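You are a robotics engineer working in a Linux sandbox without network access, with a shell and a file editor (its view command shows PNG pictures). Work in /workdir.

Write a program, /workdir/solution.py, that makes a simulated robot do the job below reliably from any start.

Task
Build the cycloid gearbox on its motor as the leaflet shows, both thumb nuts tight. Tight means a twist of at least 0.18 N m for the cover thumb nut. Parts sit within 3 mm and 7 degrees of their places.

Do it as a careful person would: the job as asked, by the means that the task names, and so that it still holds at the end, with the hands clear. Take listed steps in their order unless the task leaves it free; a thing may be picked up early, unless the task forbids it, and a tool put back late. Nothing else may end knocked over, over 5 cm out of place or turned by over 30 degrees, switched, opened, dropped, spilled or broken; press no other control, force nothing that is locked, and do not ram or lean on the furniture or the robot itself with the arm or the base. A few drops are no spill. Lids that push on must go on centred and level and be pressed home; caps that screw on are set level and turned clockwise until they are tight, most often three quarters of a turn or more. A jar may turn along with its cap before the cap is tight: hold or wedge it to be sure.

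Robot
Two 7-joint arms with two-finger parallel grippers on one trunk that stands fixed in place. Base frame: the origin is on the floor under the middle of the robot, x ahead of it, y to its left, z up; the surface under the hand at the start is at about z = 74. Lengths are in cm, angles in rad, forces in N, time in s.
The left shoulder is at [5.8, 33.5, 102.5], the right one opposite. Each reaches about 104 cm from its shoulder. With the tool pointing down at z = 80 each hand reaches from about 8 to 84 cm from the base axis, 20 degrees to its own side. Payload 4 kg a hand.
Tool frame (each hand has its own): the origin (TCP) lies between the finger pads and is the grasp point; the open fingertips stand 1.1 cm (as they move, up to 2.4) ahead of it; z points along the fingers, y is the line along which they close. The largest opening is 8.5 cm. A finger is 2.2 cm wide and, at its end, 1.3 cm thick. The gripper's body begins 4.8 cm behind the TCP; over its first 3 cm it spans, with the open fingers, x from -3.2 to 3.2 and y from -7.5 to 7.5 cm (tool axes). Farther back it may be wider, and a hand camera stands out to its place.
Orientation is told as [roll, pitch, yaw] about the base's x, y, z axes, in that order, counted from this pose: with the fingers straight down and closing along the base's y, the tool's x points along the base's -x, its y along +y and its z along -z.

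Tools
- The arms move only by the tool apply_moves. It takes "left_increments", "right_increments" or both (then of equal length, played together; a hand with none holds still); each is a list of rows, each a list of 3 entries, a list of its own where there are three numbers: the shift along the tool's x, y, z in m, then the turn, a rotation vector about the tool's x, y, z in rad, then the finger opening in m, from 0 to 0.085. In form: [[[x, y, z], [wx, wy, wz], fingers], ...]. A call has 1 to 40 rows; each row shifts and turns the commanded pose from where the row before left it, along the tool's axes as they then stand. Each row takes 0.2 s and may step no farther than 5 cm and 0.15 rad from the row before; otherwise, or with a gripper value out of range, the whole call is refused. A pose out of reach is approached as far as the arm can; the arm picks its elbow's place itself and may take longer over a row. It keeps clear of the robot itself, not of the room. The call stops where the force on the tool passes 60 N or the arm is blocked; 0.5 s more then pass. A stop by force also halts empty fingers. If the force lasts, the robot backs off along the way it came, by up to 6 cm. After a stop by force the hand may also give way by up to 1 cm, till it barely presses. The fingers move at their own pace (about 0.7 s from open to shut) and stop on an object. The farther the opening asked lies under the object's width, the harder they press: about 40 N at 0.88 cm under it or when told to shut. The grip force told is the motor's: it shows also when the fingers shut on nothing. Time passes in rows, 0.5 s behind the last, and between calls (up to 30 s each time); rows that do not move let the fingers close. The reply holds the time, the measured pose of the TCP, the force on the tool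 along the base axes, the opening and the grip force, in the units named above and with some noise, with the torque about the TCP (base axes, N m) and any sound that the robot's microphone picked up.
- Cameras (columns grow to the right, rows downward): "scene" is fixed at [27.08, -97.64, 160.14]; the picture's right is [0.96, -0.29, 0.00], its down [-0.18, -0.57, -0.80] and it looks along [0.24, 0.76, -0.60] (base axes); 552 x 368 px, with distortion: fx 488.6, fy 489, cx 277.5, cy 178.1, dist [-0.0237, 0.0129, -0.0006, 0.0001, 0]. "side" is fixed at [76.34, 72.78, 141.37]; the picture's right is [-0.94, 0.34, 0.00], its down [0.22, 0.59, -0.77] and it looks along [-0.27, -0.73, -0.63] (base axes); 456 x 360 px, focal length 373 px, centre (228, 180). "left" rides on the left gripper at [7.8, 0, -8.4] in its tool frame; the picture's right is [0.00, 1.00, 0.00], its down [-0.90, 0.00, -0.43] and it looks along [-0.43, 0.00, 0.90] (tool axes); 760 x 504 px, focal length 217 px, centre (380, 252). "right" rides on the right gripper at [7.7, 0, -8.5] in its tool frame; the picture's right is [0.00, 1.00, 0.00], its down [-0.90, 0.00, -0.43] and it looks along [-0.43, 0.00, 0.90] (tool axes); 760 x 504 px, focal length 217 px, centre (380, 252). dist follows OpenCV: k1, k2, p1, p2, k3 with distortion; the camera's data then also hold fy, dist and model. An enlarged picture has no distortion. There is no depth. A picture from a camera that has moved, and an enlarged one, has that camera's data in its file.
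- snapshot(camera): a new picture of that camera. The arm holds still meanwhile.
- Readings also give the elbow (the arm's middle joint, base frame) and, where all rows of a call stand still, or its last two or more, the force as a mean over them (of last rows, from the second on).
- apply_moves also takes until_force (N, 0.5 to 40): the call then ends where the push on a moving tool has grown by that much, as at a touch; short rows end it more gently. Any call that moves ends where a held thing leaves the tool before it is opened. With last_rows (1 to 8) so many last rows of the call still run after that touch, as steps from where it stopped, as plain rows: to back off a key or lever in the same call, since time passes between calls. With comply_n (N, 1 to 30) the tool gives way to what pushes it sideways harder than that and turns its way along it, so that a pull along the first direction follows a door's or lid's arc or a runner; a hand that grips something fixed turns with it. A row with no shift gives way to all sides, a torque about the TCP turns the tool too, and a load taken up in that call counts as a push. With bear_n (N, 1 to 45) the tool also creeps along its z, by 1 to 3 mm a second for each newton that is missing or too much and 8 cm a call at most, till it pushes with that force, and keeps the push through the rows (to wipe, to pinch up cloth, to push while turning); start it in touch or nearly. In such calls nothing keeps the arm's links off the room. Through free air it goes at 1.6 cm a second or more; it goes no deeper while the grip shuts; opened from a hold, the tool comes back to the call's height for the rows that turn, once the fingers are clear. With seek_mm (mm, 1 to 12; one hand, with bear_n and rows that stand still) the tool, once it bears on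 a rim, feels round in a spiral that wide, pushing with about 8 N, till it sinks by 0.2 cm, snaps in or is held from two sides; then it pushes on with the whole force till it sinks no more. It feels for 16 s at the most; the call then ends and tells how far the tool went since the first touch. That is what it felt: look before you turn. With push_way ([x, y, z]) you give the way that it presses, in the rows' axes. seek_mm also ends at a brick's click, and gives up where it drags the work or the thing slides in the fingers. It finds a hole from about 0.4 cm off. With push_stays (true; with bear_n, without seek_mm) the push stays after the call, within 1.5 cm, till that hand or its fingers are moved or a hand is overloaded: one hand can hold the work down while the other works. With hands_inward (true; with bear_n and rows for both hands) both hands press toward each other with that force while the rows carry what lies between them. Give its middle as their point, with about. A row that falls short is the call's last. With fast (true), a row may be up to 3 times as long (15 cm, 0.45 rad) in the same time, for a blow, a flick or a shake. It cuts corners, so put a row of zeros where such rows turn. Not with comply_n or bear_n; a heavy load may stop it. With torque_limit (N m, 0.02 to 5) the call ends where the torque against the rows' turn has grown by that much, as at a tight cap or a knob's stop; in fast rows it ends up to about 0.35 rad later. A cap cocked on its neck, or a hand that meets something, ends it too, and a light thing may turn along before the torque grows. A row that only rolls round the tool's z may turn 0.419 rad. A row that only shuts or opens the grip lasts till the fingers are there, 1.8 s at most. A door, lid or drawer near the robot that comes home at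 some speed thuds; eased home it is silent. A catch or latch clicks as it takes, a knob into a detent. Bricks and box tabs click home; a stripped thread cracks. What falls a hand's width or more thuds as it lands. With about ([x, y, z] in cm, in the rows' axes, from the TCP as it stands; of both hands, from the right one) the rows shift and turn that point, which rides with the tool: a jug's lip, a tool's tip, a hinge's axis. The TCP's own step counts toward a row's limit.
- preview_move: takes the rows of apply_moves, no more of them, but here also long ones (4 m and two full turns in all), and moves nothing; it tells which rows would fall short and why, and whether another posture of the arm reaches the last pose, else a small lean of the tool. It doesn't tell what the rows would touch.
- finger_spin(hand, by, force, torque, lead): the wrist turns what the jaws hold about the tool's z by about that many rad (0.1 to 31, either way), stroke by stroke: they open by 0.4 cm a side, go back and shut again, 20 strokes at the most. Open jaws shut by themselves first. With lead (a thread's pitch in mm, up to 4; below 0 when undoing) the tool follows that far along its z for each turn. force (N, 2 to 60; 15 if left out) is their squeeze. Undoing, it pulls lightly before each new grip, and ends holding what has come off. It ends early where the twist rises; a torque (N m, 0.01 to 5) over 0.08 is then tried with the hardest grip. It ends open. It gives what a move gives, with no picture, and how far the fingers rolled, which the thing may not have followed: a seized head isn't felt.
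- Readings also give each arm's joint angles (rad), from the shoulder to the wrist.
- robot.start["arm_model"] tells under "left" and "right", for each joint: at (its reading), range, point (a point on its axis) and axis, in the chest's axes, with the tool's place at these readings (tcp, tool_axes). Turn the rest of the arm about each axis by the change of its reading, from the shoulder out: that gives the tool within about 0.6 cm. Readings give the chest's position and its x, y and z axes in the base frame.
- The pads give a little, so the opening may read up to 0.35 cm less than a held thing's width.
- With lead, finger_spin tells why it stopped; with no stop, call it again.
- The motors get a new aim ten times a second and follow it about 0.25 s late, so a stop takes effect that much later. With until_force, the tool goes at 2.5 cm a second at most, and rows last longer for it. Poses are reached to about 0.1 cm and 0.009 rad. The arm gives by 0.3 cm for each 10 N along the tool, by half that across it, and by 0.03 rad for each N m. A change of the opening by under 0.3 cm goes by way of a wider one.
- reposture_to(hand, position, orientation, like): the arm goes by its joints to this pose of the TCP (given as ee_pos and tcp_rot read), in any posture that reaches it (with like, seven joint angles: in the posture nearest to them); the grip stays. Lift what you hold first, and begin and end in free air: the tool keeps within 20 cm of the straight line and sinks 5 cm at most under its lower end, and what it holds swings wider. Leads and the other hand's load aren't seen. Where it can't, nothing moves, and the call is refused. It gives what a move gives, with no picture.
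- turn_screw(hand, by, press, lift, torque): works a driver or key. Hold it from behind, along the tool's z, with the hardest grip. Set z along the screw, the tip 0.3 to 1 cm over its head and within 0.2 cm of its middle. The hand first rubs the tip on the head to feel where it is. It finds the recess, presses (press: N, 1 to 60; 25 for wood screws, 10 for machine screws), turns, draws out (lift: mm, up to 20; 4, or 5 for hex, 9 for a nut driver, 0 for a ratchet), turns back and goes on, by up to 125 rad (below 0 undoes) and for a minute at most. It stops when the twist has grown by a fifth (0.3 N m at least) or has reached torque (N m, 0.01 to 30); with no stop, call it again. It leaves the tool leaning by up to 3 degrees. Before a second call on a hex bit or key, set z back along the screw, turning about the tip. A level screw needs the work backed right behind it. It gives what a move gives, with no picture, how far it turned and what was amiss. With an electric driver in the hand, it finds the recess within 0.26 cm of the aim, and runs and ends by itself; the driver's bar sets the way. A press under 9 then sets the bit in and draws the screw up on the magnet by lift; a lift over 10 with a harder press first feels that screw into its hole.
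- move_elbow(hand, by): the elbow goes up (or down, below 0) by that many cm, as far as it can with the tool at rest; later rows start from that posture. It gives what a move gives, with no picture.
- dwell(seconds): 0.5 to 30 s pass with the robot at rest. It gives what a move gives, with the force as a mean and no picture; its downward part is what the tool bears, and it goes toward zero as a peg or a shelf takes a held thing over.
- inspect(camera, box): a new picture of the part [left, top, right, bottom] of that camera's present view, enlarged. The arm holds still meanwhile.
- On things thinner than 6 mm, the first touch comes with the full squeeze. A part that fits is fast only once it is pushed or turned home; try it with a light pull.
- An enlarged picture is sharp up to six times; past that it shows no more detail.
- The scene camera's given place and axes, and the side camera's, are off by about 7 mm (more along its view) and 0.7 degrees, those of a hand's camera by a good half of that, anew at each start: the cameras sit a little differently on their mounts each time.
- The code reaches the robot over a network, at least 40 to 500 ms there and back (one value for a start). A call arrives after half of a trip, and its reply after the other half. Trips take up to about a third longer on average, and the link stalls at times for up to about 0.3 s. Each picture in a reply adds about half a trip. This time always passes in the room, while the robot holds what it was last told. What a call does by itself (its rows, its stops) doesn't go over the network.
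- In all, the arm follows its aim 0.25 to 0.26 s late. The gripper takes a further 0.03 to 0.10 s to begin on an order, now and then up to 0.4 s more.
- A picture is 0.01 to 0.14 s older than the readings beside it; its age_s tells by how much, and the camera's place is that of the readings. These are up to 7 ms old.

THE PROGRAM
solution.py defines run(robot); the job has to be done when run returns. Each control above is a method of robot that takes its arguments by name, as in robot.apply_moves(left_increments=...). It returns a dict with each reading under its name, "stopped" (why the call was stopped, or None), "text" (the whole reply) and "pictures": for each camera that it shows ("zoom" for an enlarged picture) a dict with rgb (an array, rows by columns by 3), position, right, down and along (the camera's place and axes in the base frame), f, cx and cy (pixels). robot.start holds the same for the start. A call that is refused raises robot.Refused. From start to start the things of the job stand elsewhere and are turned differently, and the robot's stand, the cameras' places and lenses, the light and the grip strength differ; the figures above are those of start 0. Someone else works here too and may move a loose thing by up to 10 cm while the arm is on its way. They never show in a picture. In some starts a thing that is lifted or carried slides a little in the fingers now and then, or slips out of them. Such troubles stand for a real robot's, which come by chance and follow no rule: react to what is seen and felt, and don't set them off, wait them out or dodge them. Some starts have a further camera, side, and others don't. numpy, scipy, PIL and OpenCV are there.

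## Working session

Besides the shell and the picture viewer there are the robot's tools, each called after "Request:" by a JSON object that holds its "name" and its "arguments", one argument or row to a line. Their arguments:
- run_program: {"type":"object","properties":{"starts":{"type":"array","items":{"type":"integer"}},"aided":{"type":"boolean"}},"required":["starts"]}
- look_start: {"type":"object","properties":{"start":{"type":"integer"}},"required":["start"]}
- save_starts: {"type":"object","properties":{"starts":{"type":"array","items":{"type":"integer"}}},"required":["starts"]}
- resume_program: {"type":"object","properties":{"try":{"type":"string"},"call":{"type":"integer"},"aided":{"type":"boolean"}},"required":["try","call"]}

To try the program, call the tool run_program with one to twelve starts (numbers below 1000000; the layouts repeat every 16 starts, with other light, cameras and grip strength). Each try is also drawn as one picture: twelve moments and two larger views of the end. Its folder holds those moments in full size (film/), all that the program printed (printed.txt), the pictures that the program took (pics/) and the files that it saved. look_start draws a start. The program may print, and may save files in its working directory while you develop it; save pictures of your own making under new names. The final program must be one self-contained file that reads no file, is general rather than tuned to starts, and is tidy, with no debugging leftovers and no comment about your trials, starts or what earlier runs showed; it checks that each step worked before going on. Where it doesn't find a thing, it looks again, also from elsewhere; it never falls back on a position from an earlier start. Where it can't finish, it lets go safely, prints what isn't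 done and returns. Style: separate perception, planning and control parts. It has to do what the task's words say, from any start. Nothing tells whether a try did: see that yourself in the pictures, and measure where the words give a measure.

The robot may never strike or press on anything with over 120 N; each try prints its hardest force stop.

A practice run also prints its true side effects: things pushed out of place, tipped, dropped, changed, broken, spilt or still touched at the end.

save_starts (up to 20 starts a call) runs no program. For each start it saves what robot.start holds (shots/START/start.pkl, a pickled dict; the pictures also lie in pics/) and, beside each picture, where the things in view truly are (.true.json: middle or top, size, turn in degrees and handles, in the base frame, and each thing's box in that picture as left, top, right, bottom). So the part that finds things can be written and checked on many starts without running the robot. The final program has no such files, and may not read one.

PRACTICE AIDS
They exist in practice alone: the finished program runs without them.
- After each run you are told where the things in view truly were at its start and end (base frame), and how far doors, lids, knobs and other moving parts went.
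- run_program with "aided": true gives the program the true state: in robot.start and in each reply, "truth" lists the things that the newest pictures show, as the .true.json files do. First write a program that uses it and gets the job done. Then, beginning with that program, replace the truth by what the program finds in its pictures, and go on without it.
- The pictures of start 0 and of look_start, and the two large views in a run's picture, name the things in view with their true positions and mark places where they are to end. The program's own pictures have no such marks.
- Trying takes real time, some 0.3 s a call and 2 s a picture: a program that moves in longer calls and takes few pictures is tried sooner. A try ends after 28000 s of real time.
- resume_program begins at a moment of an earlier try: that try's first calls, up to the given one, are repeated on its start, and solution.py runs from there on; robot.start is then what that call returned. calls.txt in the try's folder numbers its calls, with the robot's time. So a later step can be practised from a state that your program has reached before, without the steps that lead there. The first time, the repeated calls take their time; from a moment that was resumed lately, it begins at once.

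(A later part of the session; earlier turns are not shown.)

```bash
cd /workdir && cat src/a_geometry.py src/e_reach.py src/f_plan.py
```

```text
"""Builds the cycloid gearbox on its motor, in the order of the leaflet.

Lengths are in cm, angles in rad, forces in N. A pose is a 4 x 4 matrix in the base frame.
The file's parts are geometry, the kit's shapes, perception, planning, control and the job itself.
"""
import collections
import functools
import itertools

import cv2
import numpy as np
from scipy.ndimage import map_coordinates
from scipy.optimize import least_squares
from scipy.spatial.transform import Rotation

# ======================================================================================
# Geometry
# ======================================================================================

TAU = 2 * np.pi
UP = np.array([0.0, 0.0, 1.0])
FINGERS_DOWN = np.diag([-1.0, 1.0, -1.0])


def pose(position=(0, 0, 0), rotation=np.eye(3)):
    matrix = np.eye(4)
    matrix[:3, :3] = rotation
    matrix[:3, 3] = position
    return matrix


def turn(vector):
    return Rotation.from_rotvec(vector).as_matrix()


def turn_vector(rotation):
    return Rotation.from_matrix(rotation).as_rotvec()


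def upright(position, yaw=0.0):
    return pose(position, turn(yaw * UP))


def shifted(frame, shift):
    return pose(frame[:3, 3] + shift, frame[:3, :3])


def raised(frame, height):
    return shifted(frame, height * UP)


def carry(frame, points):
    return np.asarray(points, float) @ frame[:3, :3].T + frame[:3, 3]


def inverse(frame):
    return np.linalg.inv(frame)


def yaw_of(frame):
    return np.arctan2(frame[1, 0] - frame[0, 1], frame[0, 0] + frame[1, 1])


def lean_of(frame):
    return np.arccos(np.clip(frame[2, 2], -1, 1))


def wrap(angle, period=TAU):
    return (angle + period / 2) % period - period / 2


def norm(vectors):
    return np.linalg.norm(vectors, axis=-1)


def unit(vectors):
    vectors = np.asarray(vectors, float)
    return vectors / np.maximum(norm(vectors), 1e-12)[..., None]


def distance(one, other):
    """How far two poses lie apart, seen from above."""
    return norm(one[:2, 3] - other[:2, 3])


def heading(angle):
    angle = np.asarray(angle, float)
    return np.stack([np.cos(angle), np.sin(angle), np.zeros_like(angle)], -1)


def ring(radius, count, phase=0.0):
    return radius * heading(phase + np.arange(count) * TAU / count)


# ======================================================================================
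# Planning: what an arm reaches, and where the hand has room
# ======================================================================================

SIDES = {"right": -1, "left": 1}
WRIST_TO_TCP = 31.0
ARM_SPAN = 71.3


def tool_pose(position, yaw=0.0, tilt=(0, 0, 0)):
    """Fingers down, turned by `yaw` about the vertical, then tilted by the turn vector `tilt`."""
    return pose(position, turn(tilt) @ turn(yaw * UP) @ FINGERS_DOWN)


def tool_angles(tool):
    axis = np.cross(-UP, tool[:3, 2])
    tilt = unit(axis) * np.arccos(np.clip(-tool[2, 2], -1, 1))
    return yaw_of(turn(-tilt) @ tool[:3, :3] @ FINGERS_DOWN), tilt


def tilt_toward(direction, angle):
    """The tilt that makes the fingers point toward the level `direction`."""
    return angle * unit(np.cross(direction, UP))


class Reach:
    """The poses that one arm can take with its elbow up."""

    def __init__(self, side, start):
        self.sign = SIDES[side]
        chest = pose(start["chest position"], np.array(start["chest axes"]).T)
        self.shoulder = carry(chest, start["arm_model"][side]["point"][1])

    def wrist(self, tool):
        return tool[:3, 3] - WRIST_TO_TCP * tool[:3, 2] - self.shoulder

    def bearing(self, point):
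        return np.arctan2(*(point - self.shoulder)[1::-1])

    def middle_yaw(self, tool):
        """The hand's yaw with the last joint in the middle of its range."""
        return np.arctan2(*self.wrist(tool)[1::-1]) + self.sign * 3.0

    def roll(self, tool):
        """About how far the last joint is from the middle of its range."""
        return wrap(tool_angles(tool)[0] - self.middle_yaw(tool))

    def allows(self, tool, roll_limit=2.65):
        wrist = self.wrist(tool)
        span = norm(wrist)
        if not 30 < span < ARM_SPAN or abs(self.roll(tool)) > roll_limit:
            return False
        sag = np.arccos(np.clip((span ** 2 + 31.4 ** 2 - 42.1 ** 2) / (2 * span * 31.4), -1, 1))
        forearm = turn(sag * unit(np.cross(UP, wrist))) @ unit(wrist)
        return forearm @ tool[:3, 2] > np.cos(1.85)

    def drawn_in(self, tool):
        """`tool`, drawn toward the shoulder as far as it must be to lie within reach."""
        wrist = self.wrist(tool)
        excess = norm(wrist[:2]) - np.sqrt(max((ARM_SPAN - 0.1) ** 2 - wrist[2] ** 2, 1.0))
        return shifted(tool, -max(0.0, excess) * unit(wrist * [1, 1, 0]))

    def vantages(self, point, spot, rolls=(0.0,), lean=(0, 0, 0)):
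        """Poses within reach that have `point` at `spot` of the tool's frame; the least tilted first."""
        bearing = self.bearing(point)
        for tilt, roll in itertools.product(np.arange(0, 0.8, 0.05), rolls):
            tool = tool_pose((0, 0, 0), bearing + 3.0 * self.sign + roll, lean + tilt_toward(heading(bearing), tilt))
            tool = shifted(tool, point - carry(tool, spot))
            if self.allows(tool):
                yield tool

    def between(self, start, end, yaw, pace, turn_pace=0.14):
        """Poses from `start`, where the hand's yaw is `yaw`, to `end`; and its yaw there.

        The hand rolls the way round that the last joint has room for."""
        tilt, (new_yaw, new_tilt) = tool_angles(start)[1], tool_angles(end)
        if abs(wrap(new_yaw - yaw)) < 0.2:
            new_yaw = yaw + wrap(new_yaw - yaw)
        else:
            new_yaw = self.middle_yaw(end) + self.roll(end)
        shift = end[:3, 3] - start[:3, 3]
        swing = np.hypot(new_yaw - yaw, norm(new_tilt - tilt)) * (1 + 0.3 * max(norm(tilt), norm(new_tilt)))
        count = max(1, int(np.ceil(max(norm(shift) / pace, swing / turn_pace))))
        return [tool_pose(start[:3, 3] + part * shift, yaw + part * (new_yaw - yaw), tilt + part * (new_tilt - tilt))
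                for part in np.arange(1, count + 1) / count], new_yaw


def gripper_boxes(opening):
    """The gripper's half toward the tool's +y, from the fingertip back: x0, x1, y0, y1, front, depth, detail."""
    half, tip = opening / 2, finger_tip(opening)
    return [(-1.1, 1.1, half, half + 0.7, tip, 0.6, 0.25), (-1.1, 1.1, half, half + 1.3, tip - 0.6, 3.1, 0.3),
            (-2.0, 2.0, half, half + 3.2, tip - 3.7, 2.0, 0.7), (-1.5, 1.5, 3.0, 7.6, -3.3, 5.7, 0.7),
            (-3.2, 3.2, 0.0, 4.0, -4.8, 5.0, 0.7), (-5.7, -3.0, 0.0, 2.5, -8.3, 3.7, 0.7),
            (4.0, 9.9, 0.0, 2.0, -8.0, 3.5, 0.7), (-4.7, 7.6, 0.0, 4.7, -14.0, 8.0, 2.0)]


def finger_gap(points, opening):
    """How far each row of points of the tool's frame stays from the fingers."""
    x, y, z = np.abs(points[..., 0]), np.abs(points[..., 1]), points[..., 2]
    return np.min([np.maximum(np.maximum(x - x1, y0 - y), z - front).min(-1)
                   for _, x1, y0, _, front, _, _ in gripper_boxes(opening)[:3:2]], 0)


@functools.lru_cache(64)
def gripper_points(opening):
    """Points on the faces of the gripper that can meet something below it, in the tool's frame."""
    points = []
    for x0, x1, y0, y1, front, depth, spacing in gripper_boxes(opening):
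        xs, ys = (np.linspace(a, b, int(np.ceil((b - a) / spacing)) + 1) for a, b in ((x0, x1), (y0, y1)))
        points += [(x, y, front) for x in xs for y in ys if spacing > 0.5 or x in (x0, x1) or y in (y0, y1)]
        points += [(x, y, front - depth * part) for x in (x0, x1) for y in (y0, y1) for part in (0.25, 0.5, 0.75, 1)]
    return np.vstack([points, np.array(points) * [1, -1, 1]])


class Room:
    """The things that a hand must keep clear of, as upright blocks with rounded corners."""

    def __init__(self, bench, without=None):
        self.bench, blocks = bench, []
        if bench.housing is not None:
            blocks.append((*bench.housing[:2, 3], yaw_of(bench.housing), 8.6, 6.1, 0, bench.table + BOARD_TOP))
        if bench.rack is not None:
            blocks.append((*bench.rack[:2, 3], yaw_of(bench.rack), 8.6, 4.6, 0, bench.table + RACK_TOP))
        for thing in bench.things(without):
            for x, radius, low, high in thing.kind.body:
                ends = carry(thing.frame, [[x, 0, low], [x, 0, high]])
                run = (ends[1] - ends[0])[:2] / 2
                top = ends[:, 2].max() + radius * np.sin(lean_of(thing.frame))
                blocks.append((*ends[:, :2].mean(0), np.arctan2(run[1], run[0]), norm(run), 0, radius, top))
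        self.blocks = np.reshape(blocks, (-1, 7))

    def gaps(self, points):
        """How far each point is from the nearest block."""
        low, high = points.reshape(-1, 3).min(0), points.reshape(-1, 3).max(0)
        gaps = np.full(points.shape[:-1], 8.0)
        for x, y, yaw, length, width, radius, top in self.blocks:
            if norm(np.maximum(np.maximum(low[:2] - [x, y], [x, y] - high[:2]), 0)) < length + width + radius + 8:
                local = np.abs((points[..., :2] - [x, y]) @ turn(yaw * UP)[:2, :2]) - [length, width]
                beside = norm(np.maximum(local, 0)) + np.minimum(local.max(-1), 0) - radius
                above = points[..., 2] - top
                gaps = np.minimum(gaps, np.where((beside > 0) & (above > 0), np.hypot(beside, above),
                                                 np.maximum(beside, above)))
        return gaps

    def clearance(self, tools, points):
        """The least gap that `points` of the tool's frame keep, for each of `tools`."""
        world = np.array([carry(tool, points) for tool in tools])
        clutter, height = self.bench.lookup(self.bench.clutter, world), world[..., 2] - self.bench.table
        over = np.where((clutter > 0.5) | (height < 0.12), (height - clutter) / CLUTTER_SLOPE, 8.0)
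        return np.minimum(self.gaps(world), over).min(1)

    def could_hold(self, kind, cores):
        """For each row of points: whether the core of a part could lie there, on the bench and in no other thing."""
        free = cores[..., 2] > self.bench.table + 0.15
        free &= self.bench.lookup(self.bench.margin, cores) > 1.2
        if KIT.count(kind) > 1:
            free &= self.gaps(cores) > 0
        return free.all(1)

    def rests_near(self, kind, frame):
        """The poses near `frame` in which a part rests flat on the bench, the board, the rack or the plate."""
        middle, axis = carry(frame, kind.height / 2 * UP), frame[:3, 2]
        leans = {0.0, *kind.rests[1:], np.pi * (kind.most_lean > 3)}
        holes = [RACK_FLOOR, PLATE_HEIGHT - ROLLER_DEPTH] if kind is ROLLER and lean_of(frame) < 0.01 else []
        floors = self.bench.table + np.array([0, BOARD_TOP, RACK_TOP, PLATE_HEIGHT, *holes])
        for lean, floor in itertools.product(leans, floors):
            flat = pose(rotation=turn((lean - lean_of(frame)) * unit(np.cross(UP, axis)))) @ frame
            height = floor + carry(kind.resting(lean), kind.height / 2 * UP)[2]
            borne = floor == floors[0] or self.gaps(np.array([[*middle[:2], floor]]))[0] < 0.3
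            flat = shifted(flat, (*middle[:2], height) - carry(flat, kind.height / 2 * UP))
            refuted = any(distance(flat, other) < 0.6 for other in self.bench.refuted)
            if borne and not refuted and abs(lean - lean_of(frame)) < 0.3 and abs(height - middle[2]) < 0.6:
                yield flat

    def bumped_at(self, tool):
        """Whether a hand has met something unforeseen in about this pose."""
        return any(distance(tool, bump) < 2.0 and norm(turn_vector(tool[:3, :3] @ bump[:3, :3].T)) < 0.6
                   for bump in self.bench.bumps)


def route(hand, room, goal, points):
    """Way points to `goal`: up, across and down, no higher than it takes to clear everything."""
    def lifted(tool, level):
        rise = level - carry(tool, points)[:, 2].min()
        return hand.reach.drawn_in(raised(tool, rise)) if rise > 0.01 else tool

    def keeps(start, end, gap):
        yaw = hand.reach.middle_yaw(start) + hand.reach.roll(start)
        return room.clearance([start] + hand.reach.between(start, end, yaw, 1.5)[0], points).min() > gap

    leaving, arriving = np.minimum(room.clearance([hand.aim, goal], points), 0.5) - 0.15
    for level in room.bench.table + np.r_[2.5, 4.5, 7.0, np.arange(9.1, 15.2), 17.0, 22.0]:
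        up, over = lifted(hand.aim, level), lifted(goal, level)
        if keeps(up, over, 1.2) and keeps(hand.aim, up, leaving) and keeps(over, goal, arriving):
            return [up, up] * (up is not hand.aim) + [over, over] * (over is not goal) + [goal]
    return None


@functools.lru_cache(None)
def top_holds(kind, tilt):
    """Poses of the tool in the part's frame, with the fingers swung by `tilt` about the line of their closing.

    A disc is taken between a lobe and the valley opposite; everything else is round where it is held."""
    holds = []
    for yaw in np.pi / 2 + (np.arange(14) * TAU / 14 if kind in DISCS else np.arange(36) * TAU / 36):
        tool = tool_pose((0, 0, 0), yaw, tilt_toward(heading(yaw), tilt))
        toward_low_corner = -0.5 * np.clip(tilt / 0.3, -1, 1)
        point = (kind.tip + (1.1 - abs(toward_low_corner)) * abs(np.sin(tilt))) * UP
        if kind in DISCS:
            lobe = np.cos(7 * (yaw + np.pi / 2)) * (1 if kind is ORANGE_DISC else -1)
            point = point + 0.15 * lobe * heading(yaw + np.pi / 2)
        holds.append(shifted(tool, point - carry(tool, (-toward_low_corner, 0, finger_tip(kind.width)))))
    return holds


def side_rotation(grip, swing, roll):
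    """The fingers swung by `swing` from a part's axis toward its +x, and then rolled about that axis."""
    return turn(roll * UP) @ turn((0, swing, 0)) @ FINGERS_DOWN @ turn(grip.lengthwise * np.pi / 2 * UP)


@functools.lru_cache(1024)
def side_holds(kind, grip, swing, roll, leans):
    """For some places along a toppled part, how deep it can lie between the pads and the tool's pose for that.

    While the part rests at any of `leans`, the fingers must come down clear of it and stay off the bench."""
    rotation, ups = side_rotation(grip, swing, roll), [kind.resting(lean)[2, :3] for lean in leans]
    x, back = (grid.ravel() for grid in np.meshgrid(np.arange(-9, 10) * 0.1, np.arange(3, 17) * 0.05))
    depth = np.minimum(np.minimum(1.1 - np.abs(x), back), 0.5) - 0.01 * np.abs(x) + 0.01 * back
    tips = np.array([(edge, side * (opening / 2 + 0.7), finger_tip(opening)) for edge in (-1.1, 1.1)
                     for side in (-1, 1) for opening in (grip.width, open_for(grip))])
    sweep = np.vstack([kind.skin[0] - rise * up for up in ups for rise in np.arange(0, 4.5, 0.4)])
    middle, stretch = (grip.low + grip.high) / 2, max(0.0, (grip.high - grip.low) / 2 - 0.15)
    bands, holds = (x < -0.75, np.abs(x) < 0.75, x > 0.75) if grip.lengthwise else [x < 1], []
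    for height, band in itertools.product(np.unique(middle + np.linspace(-stretch, stretch, 7)), bands):
< truncated lines 329-330 >
...one] + tips @ rotation.T
        floor = np.min([carry(kind.resting(lean), corners)[..., 2] for lean in leans], (0, 2))
        usable = np.flatnonzero(band & (floor > 0.19))
        usable = usable[finger_gap((kind.skin[0] - places[usable, None]) @ rotation, grip.width + 0.3) > 0.1]
        for k in sorted(usable, key=lambda k: -depth[k]):
            if finger_gap((sweep - places[k]) @ rotation, open_for(grip)) > 0.35:
                holds.append((depth[k] - 0.03 * abs(height - middle), pose(places[k], rotation)))
                break
    return holds


def open_for(part):
    return part.width + 1.2


def release_for(part):
    return part.width + 0.5


def merits(hand, room, tools, opening, least, rise):
    """How good each of `tools` is to come down to from `rise` above; minus infinity where it can't be done."""
    result = np.full(len(tools), -np.inf)
    usable = [k for k, tool in enumerate(tools)
              if hand.reach.allows(tool) and hand.reach.allows(raised(tool, rise)) and not room.bumped_at(tool)]
    if usable:
        gaps = room.clearance([tools[k] for k in usable], gripper_points(opening))
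        rolls = np.abs([hand.reach.roll(tools[k]) for k in usable])
        result[usable] = np.where(gaps > least, np.sqrt(np.clip(gaps, 0, 1.5)) - 0.02 * rolls ** 2, -np.inf)
    return result


HOVER = 4.0
TILTS = np.arange(7) * 0.1
Step = collections.namedtuple("Step", "kind seat lead_in drop", defaults=[0.0])
Plan = collections.namedtuple("Plan", "merit hand thing grasp spot frame grip", defaults=[None, None, None])
STEPS = [Step(YELLOW_CAM, upright((ECCENTRICITY, 0, 0)), 3.0),
         Step(ORANGE_DISC, upright((ECCENTRICITY, 0, 0.15), np.pi), 1.05),
         Step(GREEN_CAM, upright((-ECCENTRICITY, 0, 1.2)), 1.8),
         Step(BLUE_DISC, upright((-ECCENTRICITY, 0, 1.35), np.pi), 1.05),
         *[Step(ROLLER, upright(seat), 3.35) for seat in ring(ROLLER_RING, 8) - ROLLER_DEPTH * UP],
         Step(FLANGE, upright((0, 0, 0.4), np.pi), 1.95),
         Step(BEARING, upright((0, 0, 3.5)), 2.7, 0.45),
         Step(COVER, upright((0, 0, POST_TOP)), 1.6),
         *[Step(NUT, upright((x, 0, POST_TOP + 0.7)), 0.9) for x in (POST_OFFSET, -POST_OFFSET)]]


def seats(step, housing):
    """All poses that the step's part may end in."""
    period = step.kind.period or TAU / 48
    return [housing @ step.seat @ upright((0, 0, 0), yaw) for yaw in np.arange(0, TAU - 1e-6, period)]


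def twist_of(thing):
    """How far a part of the gearbox is turned from the nearest way in which it should sit."""
    seat = next(step.seat for step in STEPS if step.kind is thing.kind)
    return abs(wrap(yaw_of(thing.frame) - yaw_of(seat), thing.kind.period)) if thing.kind.period else 0.0


def best_seat(hand, room, step, hold):
    """The merit and the pose of the seat that suits `hold`, the tool's pose in the part's frame."""
    options = seats(step, room.bench.housing)
    values = merits(hand, room, [seat @ hold for seat in options], release_for(step.kind), 0.0, step.lead_in + 3)
    return values.max(), options[values.argmax()]


def grasps(thing, tilt):
    return [thing.frame @ hold for sign in ((1, -1) if tilt else (1,)) for hold in top_holds(thing.kind, sign * tilt)]


def seating_tilt(hand, room, step):
    """The least tilt of the fingers with which the hand can put the step's part in."""
    seated = Thing(step.kind, room.bench.housing @ step.seat)
    for tilt in TILTS[:1 if step.kind is NUT else 4]:
        if np.isfinite(merits(hand, room, grasps(seated, tilt), release_for(step.kind), 0.0, step.lead_in + 3).max()):
            return tilt
    return np.inf


def direct_plans(hand, room, thing, step, tilt):
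    """Ways to take `thing` and to put it in with the same grip."""
    tools, plans, seatings = grasps(thing, tilt), [], {}
    for number, merit in enumerate(merits(hand, room, tools, open_for(thing.kind), 0.15, HOVER)):
        if np.isfinite(merit):
            alike = number if thing.kind.period else number // len(top_holds(thing.kind, 0.0))
            if alike not in seatings:
                seatings[alike] = best_seat(hand, room, step, inverse(thing.frame) @ tools[number])[0]
            plans.append(Plan(merit + seatings[alike] - 1.5 * tilt, hand, thing, tools[number]))
    return [plan for plan in plans if np.isfinite(plan.merit)]


def free_spots(room, kind, fitters, origin):
    """Places on the bare wood where one of `fitters` can take a part from straight above; best first."""
    bench = room.bench
    spots = np.dstack([Bench.GRID, np.full(bench.margin.shape, bench.table)])[::3, ::3].reshape(-1, 3)
    space = np.minimum(bench.margin[::3, ::3].ravel() - 1.0, 12)
    span = np.min([norm((spots - hand.reach.shoulder)[:, :2]) for hand in fitters], 0)
    keep = (space > kind.radius + 2) & (span < ARM_SPAN - 4)
    for bump in bench.bumps:
        keep &= norm((spots - bump[:3, 3])[:, :2]) > kind.radius + 2
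    if not keep.any():
        return []
    spots, space = spots[keep], space[keep]
    footprint = np.vstack([ring(kind.radius, 12), ring(kind.radius / 2, 8), np.zeros(3)])
    gaps = np.min([room.gaps(spots + offset) for offset in footprint], 0)
    merit = np.minimum(np.minimum(gaps, space - kind.radius), 4.0) - 0.05 * norm(spots - origin)
    return [spots[k] for k in np.argsort(-merit) if gaps[k] > 1.5]


def best_spot(hand, room, kind, hold, opening, spots, lean=0.0):
    """The first of `spots` where the hand can set down a part that it has by `hold`, as a pose.

    A part that is laid on its side must also lie so that the hand can stand it up from there."""
    rest = kind.resting(lean)
    tools = [rest @ hold] + [tool_pose((1.0, 0, 2.5), 0.0, (0, 0.9, 0))] * (lean > 1)
    for spot in spots[:300:3]:
        if norm((spot - hand.reach.shoulder)[:2]) < ARM_SPAN + WRIST_TO_TCP * norm(tools[0][:2, 2]):
            frames = [upright(spot, yaw) for yaw in np.arange(24) * TAU / 24]
            values = sum(merits(hand, room, [frame @ tool for frame in frames], opening, 0.8, HOVER) for tool in tools)
            if np.isfinite(values.max()):
                return frames[values.argmax()] @ rest
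    return None


def relay_plans(hand, room, thing, spots):
    """Ways to bring `thing` to one of `spots`, with the fingers tilted no more than it takes."""
    plans = []
    for tilt in TILTS:
        tools = grasps(thing, tilt)
        values = merits(hand, room, tools, open_for(thing.kind), 0.1, HOVER)
        if np.isfinite(values.max()):
            tool = tools[values.argmax()]
            spot = best_spot(hand, room, thing.kind, inverse(thing.frame) @ tool, open_for(thing.kind), spots)
            if spot is not None:
                plans.append(Plan(values.max() - 1.5 * tilt, hand, thing, tool, spot))
        if len(plans) > 1:
            break
    return plans


def side_frames(thing):
    """The frames that a toppled part may be given, each with its y level and its axis leaning toward +x."""
    kind, axis = thing.kind, thing.frame[:3, 2]
    ends = [(thing.frame[:3, 3], axis)] + [(carry(thing.frame, kind.height * UP), -axis)] * (kind in (ROLLER, BEARING))
    for foot, axis in ends:
        lean = np.arccos(np.clip(axis[2], -1, 1))
        for yaw in np.arange(12) * TAU / 12 if lean > 3.0 else [np.arctan2(axis[1], axis[0])]:
            yield lean, pose(foot, turn(yaw * UP) @ turn((0, lean, 0)))


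def side_ways(hand, thing, rest):
    """The ways in which a hand may turn to a toppled part and set it down at the lean `rest`, with their effort."""
    kind = thing.kind
    for (lean, frame), grip in itertools.product(side_frames(thing), kind.grips):
        ups = np.array([kind.resting(angle)[2, :3] for angle in (lean, rest)])
        swings = [-np.pi / 2] if grip.lengthwise else np.arange(-10, 11) * 0.1 - lean
        for swing, roll in itertools.product(swings, np.arange(-5, 6) * 0.15 if lean < 3.0 else [0.0]):
            hold = pose((0, 0, 0), side_rotation(grip, swing, roll))
            hold = shifted(hold, (grip.low + grip.high) / 2 * UP - carry(hold, (0, 0, finger_tip(grip.width) - 0.5)))
            tilts = np.arccos(np.clip(-ups @ hold[:3, 2], -1, 1))
            if tilts.max() < 1.05 and hand.reach.allows(frame @ hold, np.pi):
                effort = tilts @ tilts + abs(roll) * (not grip.lengthwise) + 0.7 * (grip != kind.grips[0])
                yield effort, frame, grip, (round(swing, 3), roll, (round(lean, 3), rest))


def righting_plans(hand, room, thing, spots, rest):
    """Ways to take a toppled part from the side and to set it down at the lean `rest`."""
    kind, options = thing.kind, []
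    for effort, frame, grip, way in sorted(side_ways(hand, thing, rest), key=lambda way: way[0])[:200]:
        holds = [(depth, hold @ upright((0, 0, 0), flip))
                 for depth, hold in side_holds(kind, grip, *way) for flip in (0, np.pi)]
        values = merits(hand, room, [frame @ hold for _, hold in holds], open_for(grip), 0.1, HOVER)
        values += [2 * depth - effort for depth, _ in holds]
        if np.isfinite(values).any():
            options.append((values.max(), frame, grip, holds[values.argmax()][1]))
        if len(options) == 12:
            break
    for merit, frame, grip, hold in sorted(options, key=lambda option: -option[0]):
        spot = best_spot(hand, room, kind, hold, open_for(grip), spots, rest)
        if spot is not None:
            return [Plan(merit, hand, thing, frame @ hold, spot, frame, grip)]
    return []


def make_plan(hands, bench, thing, step, near=None):
    """The best way to get `thing` in, or else nearer; without a step, to move it to a free spot.

    A way that the hand `near` is ready for is preferred."""
    def worth(plan):
        if plan.hand is not near:
            return plan.merit - 0.5 * (near is not None)
        return plan.merit - 0.5 * min(norm(turn_vector(plan.grasp[:3, :3] @ near.aim[:3, :3].T)), 0.5)

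    room = Room(bench, thing)
    needs = {hand: seating_tilt(hand, room, step) if step else 0.0 for hand in hands}
    most = TILTS[3] if thing.kind is ROLLER else min(*needs.values(), TILTS[3])
    fitters = [hand for hand in hands if needs[hand] <= most]
    plans = []
    for tilt in TILTS[TILTS <= most] if step and bench.floor_of(thing) else ():
        plans = plans or [plan for hand in fitters if needs[hand] <= tilt
                          for plan in direct_plans(hand, room, thing, step, tilt)]
    if fitters and not plans:
        spots = free_spots(room, thing.kind, fitters, thing.frame[:3, 3])
        if lean_of(thing.frame) < 0.9:
            plans = [plan for hand in hands for plan in relay_plans(hand, room, thing, spots)]
        for rest in thing.kind.rests if lean_of(thing.frame) > 0.4 else ():
            plans = plans or [plan for hand in hands for plan in righting_plans(hand, room, thing, spots, rest)]
    return max(plans, key=worth, default=None)


def ways_out(room, thing):
    """Shifts along the bench that give a hemmed-in thing more room, the best first.

    A part that lies on its side may only go along its axis, so that it does not start to roll."""
    skin, axis = carry(thing.frame, thing.kind.skin[0]), unit(thing.frame[:3, 2] * [1, 1, 0])
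    lengths, ways = np.arange(13.0), []
    for direction in (axis, -axis) if abs(lean_of(thing.frame) - np.pi / 2) < 0.6 else ring(1.0, 12):
        places = skin + lengths[:, None, None] * direction
        gaps, margins = room.gaps(places).min(1), room.bench.lookup(room.bench.margin, places).min(1)
        free = np.minimum.accumulate((gaps > min(gaps[0], 0.5) - 0.3) & (margins > min(margins[0], 3.0) - 0.3))
        space = np.minimum(np.minimum(gaps, margins - 2.0), 3.0)
        gains = np.where(free, space - space[0] - 0.1 * lengths, 0.0)
        ways += [(gain, length * direction) for gain, length in zip(gains, lengths) if gain > 0.3]
    return [shift for _, shift in sorted(ways, key=lambda way: -way[0])]


def drag_plan(hands, bench, thing):
    """A hand, its pose with the shut fingertips on top of a thing, and the shift that draws it out; or None."""
    room, skin = Room(bench, thing), carry(thing.frame, thing.kind.skin[0])
    top = skin[skin[:, 2] > skin[:, 2].max() - 0.05].mean(0)
    for tilt, shift in itertools.product(TILTS, ways_out(room, thing)[:8]):
        tools = [tool_pose((0, 0, 0), yaw, tilt_toward(heading(yaw), sign * tilt))
                 for yaw in np.arange(24) * TAU / 24 for sign in (1, -1)]
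        tools = [shifted(tool, top - carry(tool, (0, 0, finger_tip(0.0)))) for tool in tools]
        values = np.array([sum(merits(hand, room, [shifted(tool, part * shift) for tool in tools], 0.0, 0.0, HOVER)
                               for part in (0, 0.5, 1)) for hand in hands])
        if np.isfinite(values.max()):
            which, number = np.unravel_index(values.argmax(), values.shape)
            return hands[which], tools[number], shift
    return None


class HoleFinder:
    """Works out where a hole lies from the places and heights at which a part has stopped on its rim.

    Places are offsets from the seat; `vague` is the level direction in which the first aim is least sure."""

    GRID = np.dstack(np.meshgrid(*2 * [np.arange(-0.45, 0.451, 0.01)]))

    def __init__(self, middle, vague):
        self.places = self.GRID + middle[:2]
        along, across = np.moveaxis(self.GRID @ turn(np.arctan2(vague[1], vague[0]) * UP)[:2, :2], -1, 0)
        self.prior = (1 + (along / 0.1) ** 2 + (across / 0.07) ** 2) ** -2.0
        self.stops = []

    def note(self, stop, force):
        """A lead-in pushes the part toward the hole."""
        self.stops.append(stop)
        push = np.clip(norm(force[:2]) - 1.3, 0, 1.2)
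        self.prior *= np.exp(0.7 * push * np.tanh((self.places - stop[:2]) @ unit(force[:2]) / 0.04))

    def next_aim(self):
        belief = self.prior.copy()
        lowest = min((stop[2] for stop in self.stops), default=0)
        stepped = any(stop[2] > lowest + 0.09 for stop in self.stops)
        for stop in self.stops:
            away = norm(self.places - stop[:2])
            on_top = stop[2] > lowest + 0.09
            belief *= 1 - 0.8 * np.exp(-(away / (0.1 if on_top else 0.045)) ** 4)
            if stepped and not on_top:
                belief *= 0.15 + np.exp(-(away / 0.17) ** 4)
        belief = cv2.GaussianBlur(belief, (0, 0), 3.0)
        return np.append(self.places[np.unravel_index(belief.argmax(), belief.shape)], 0.0)


def ordered_steps(hands, bench):
    """The leaflet's steps, with the rollers that are hardest to reach from the rack's side first."""
    shoulder = min((hand.reach.shoulder for hand in hands), key=lambda point: norm(point - bench.rack[:3, 3]))
    rollers = iter(sorted((step for step in STEPS if step.kind is ROLLER),
                          key=lambda step: -norm((bench.housing @ step.seat)[:3, 3] - shoulder)))
    return [next(rollers) if step.kind is ROLLER else step for step in STEPS]
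```

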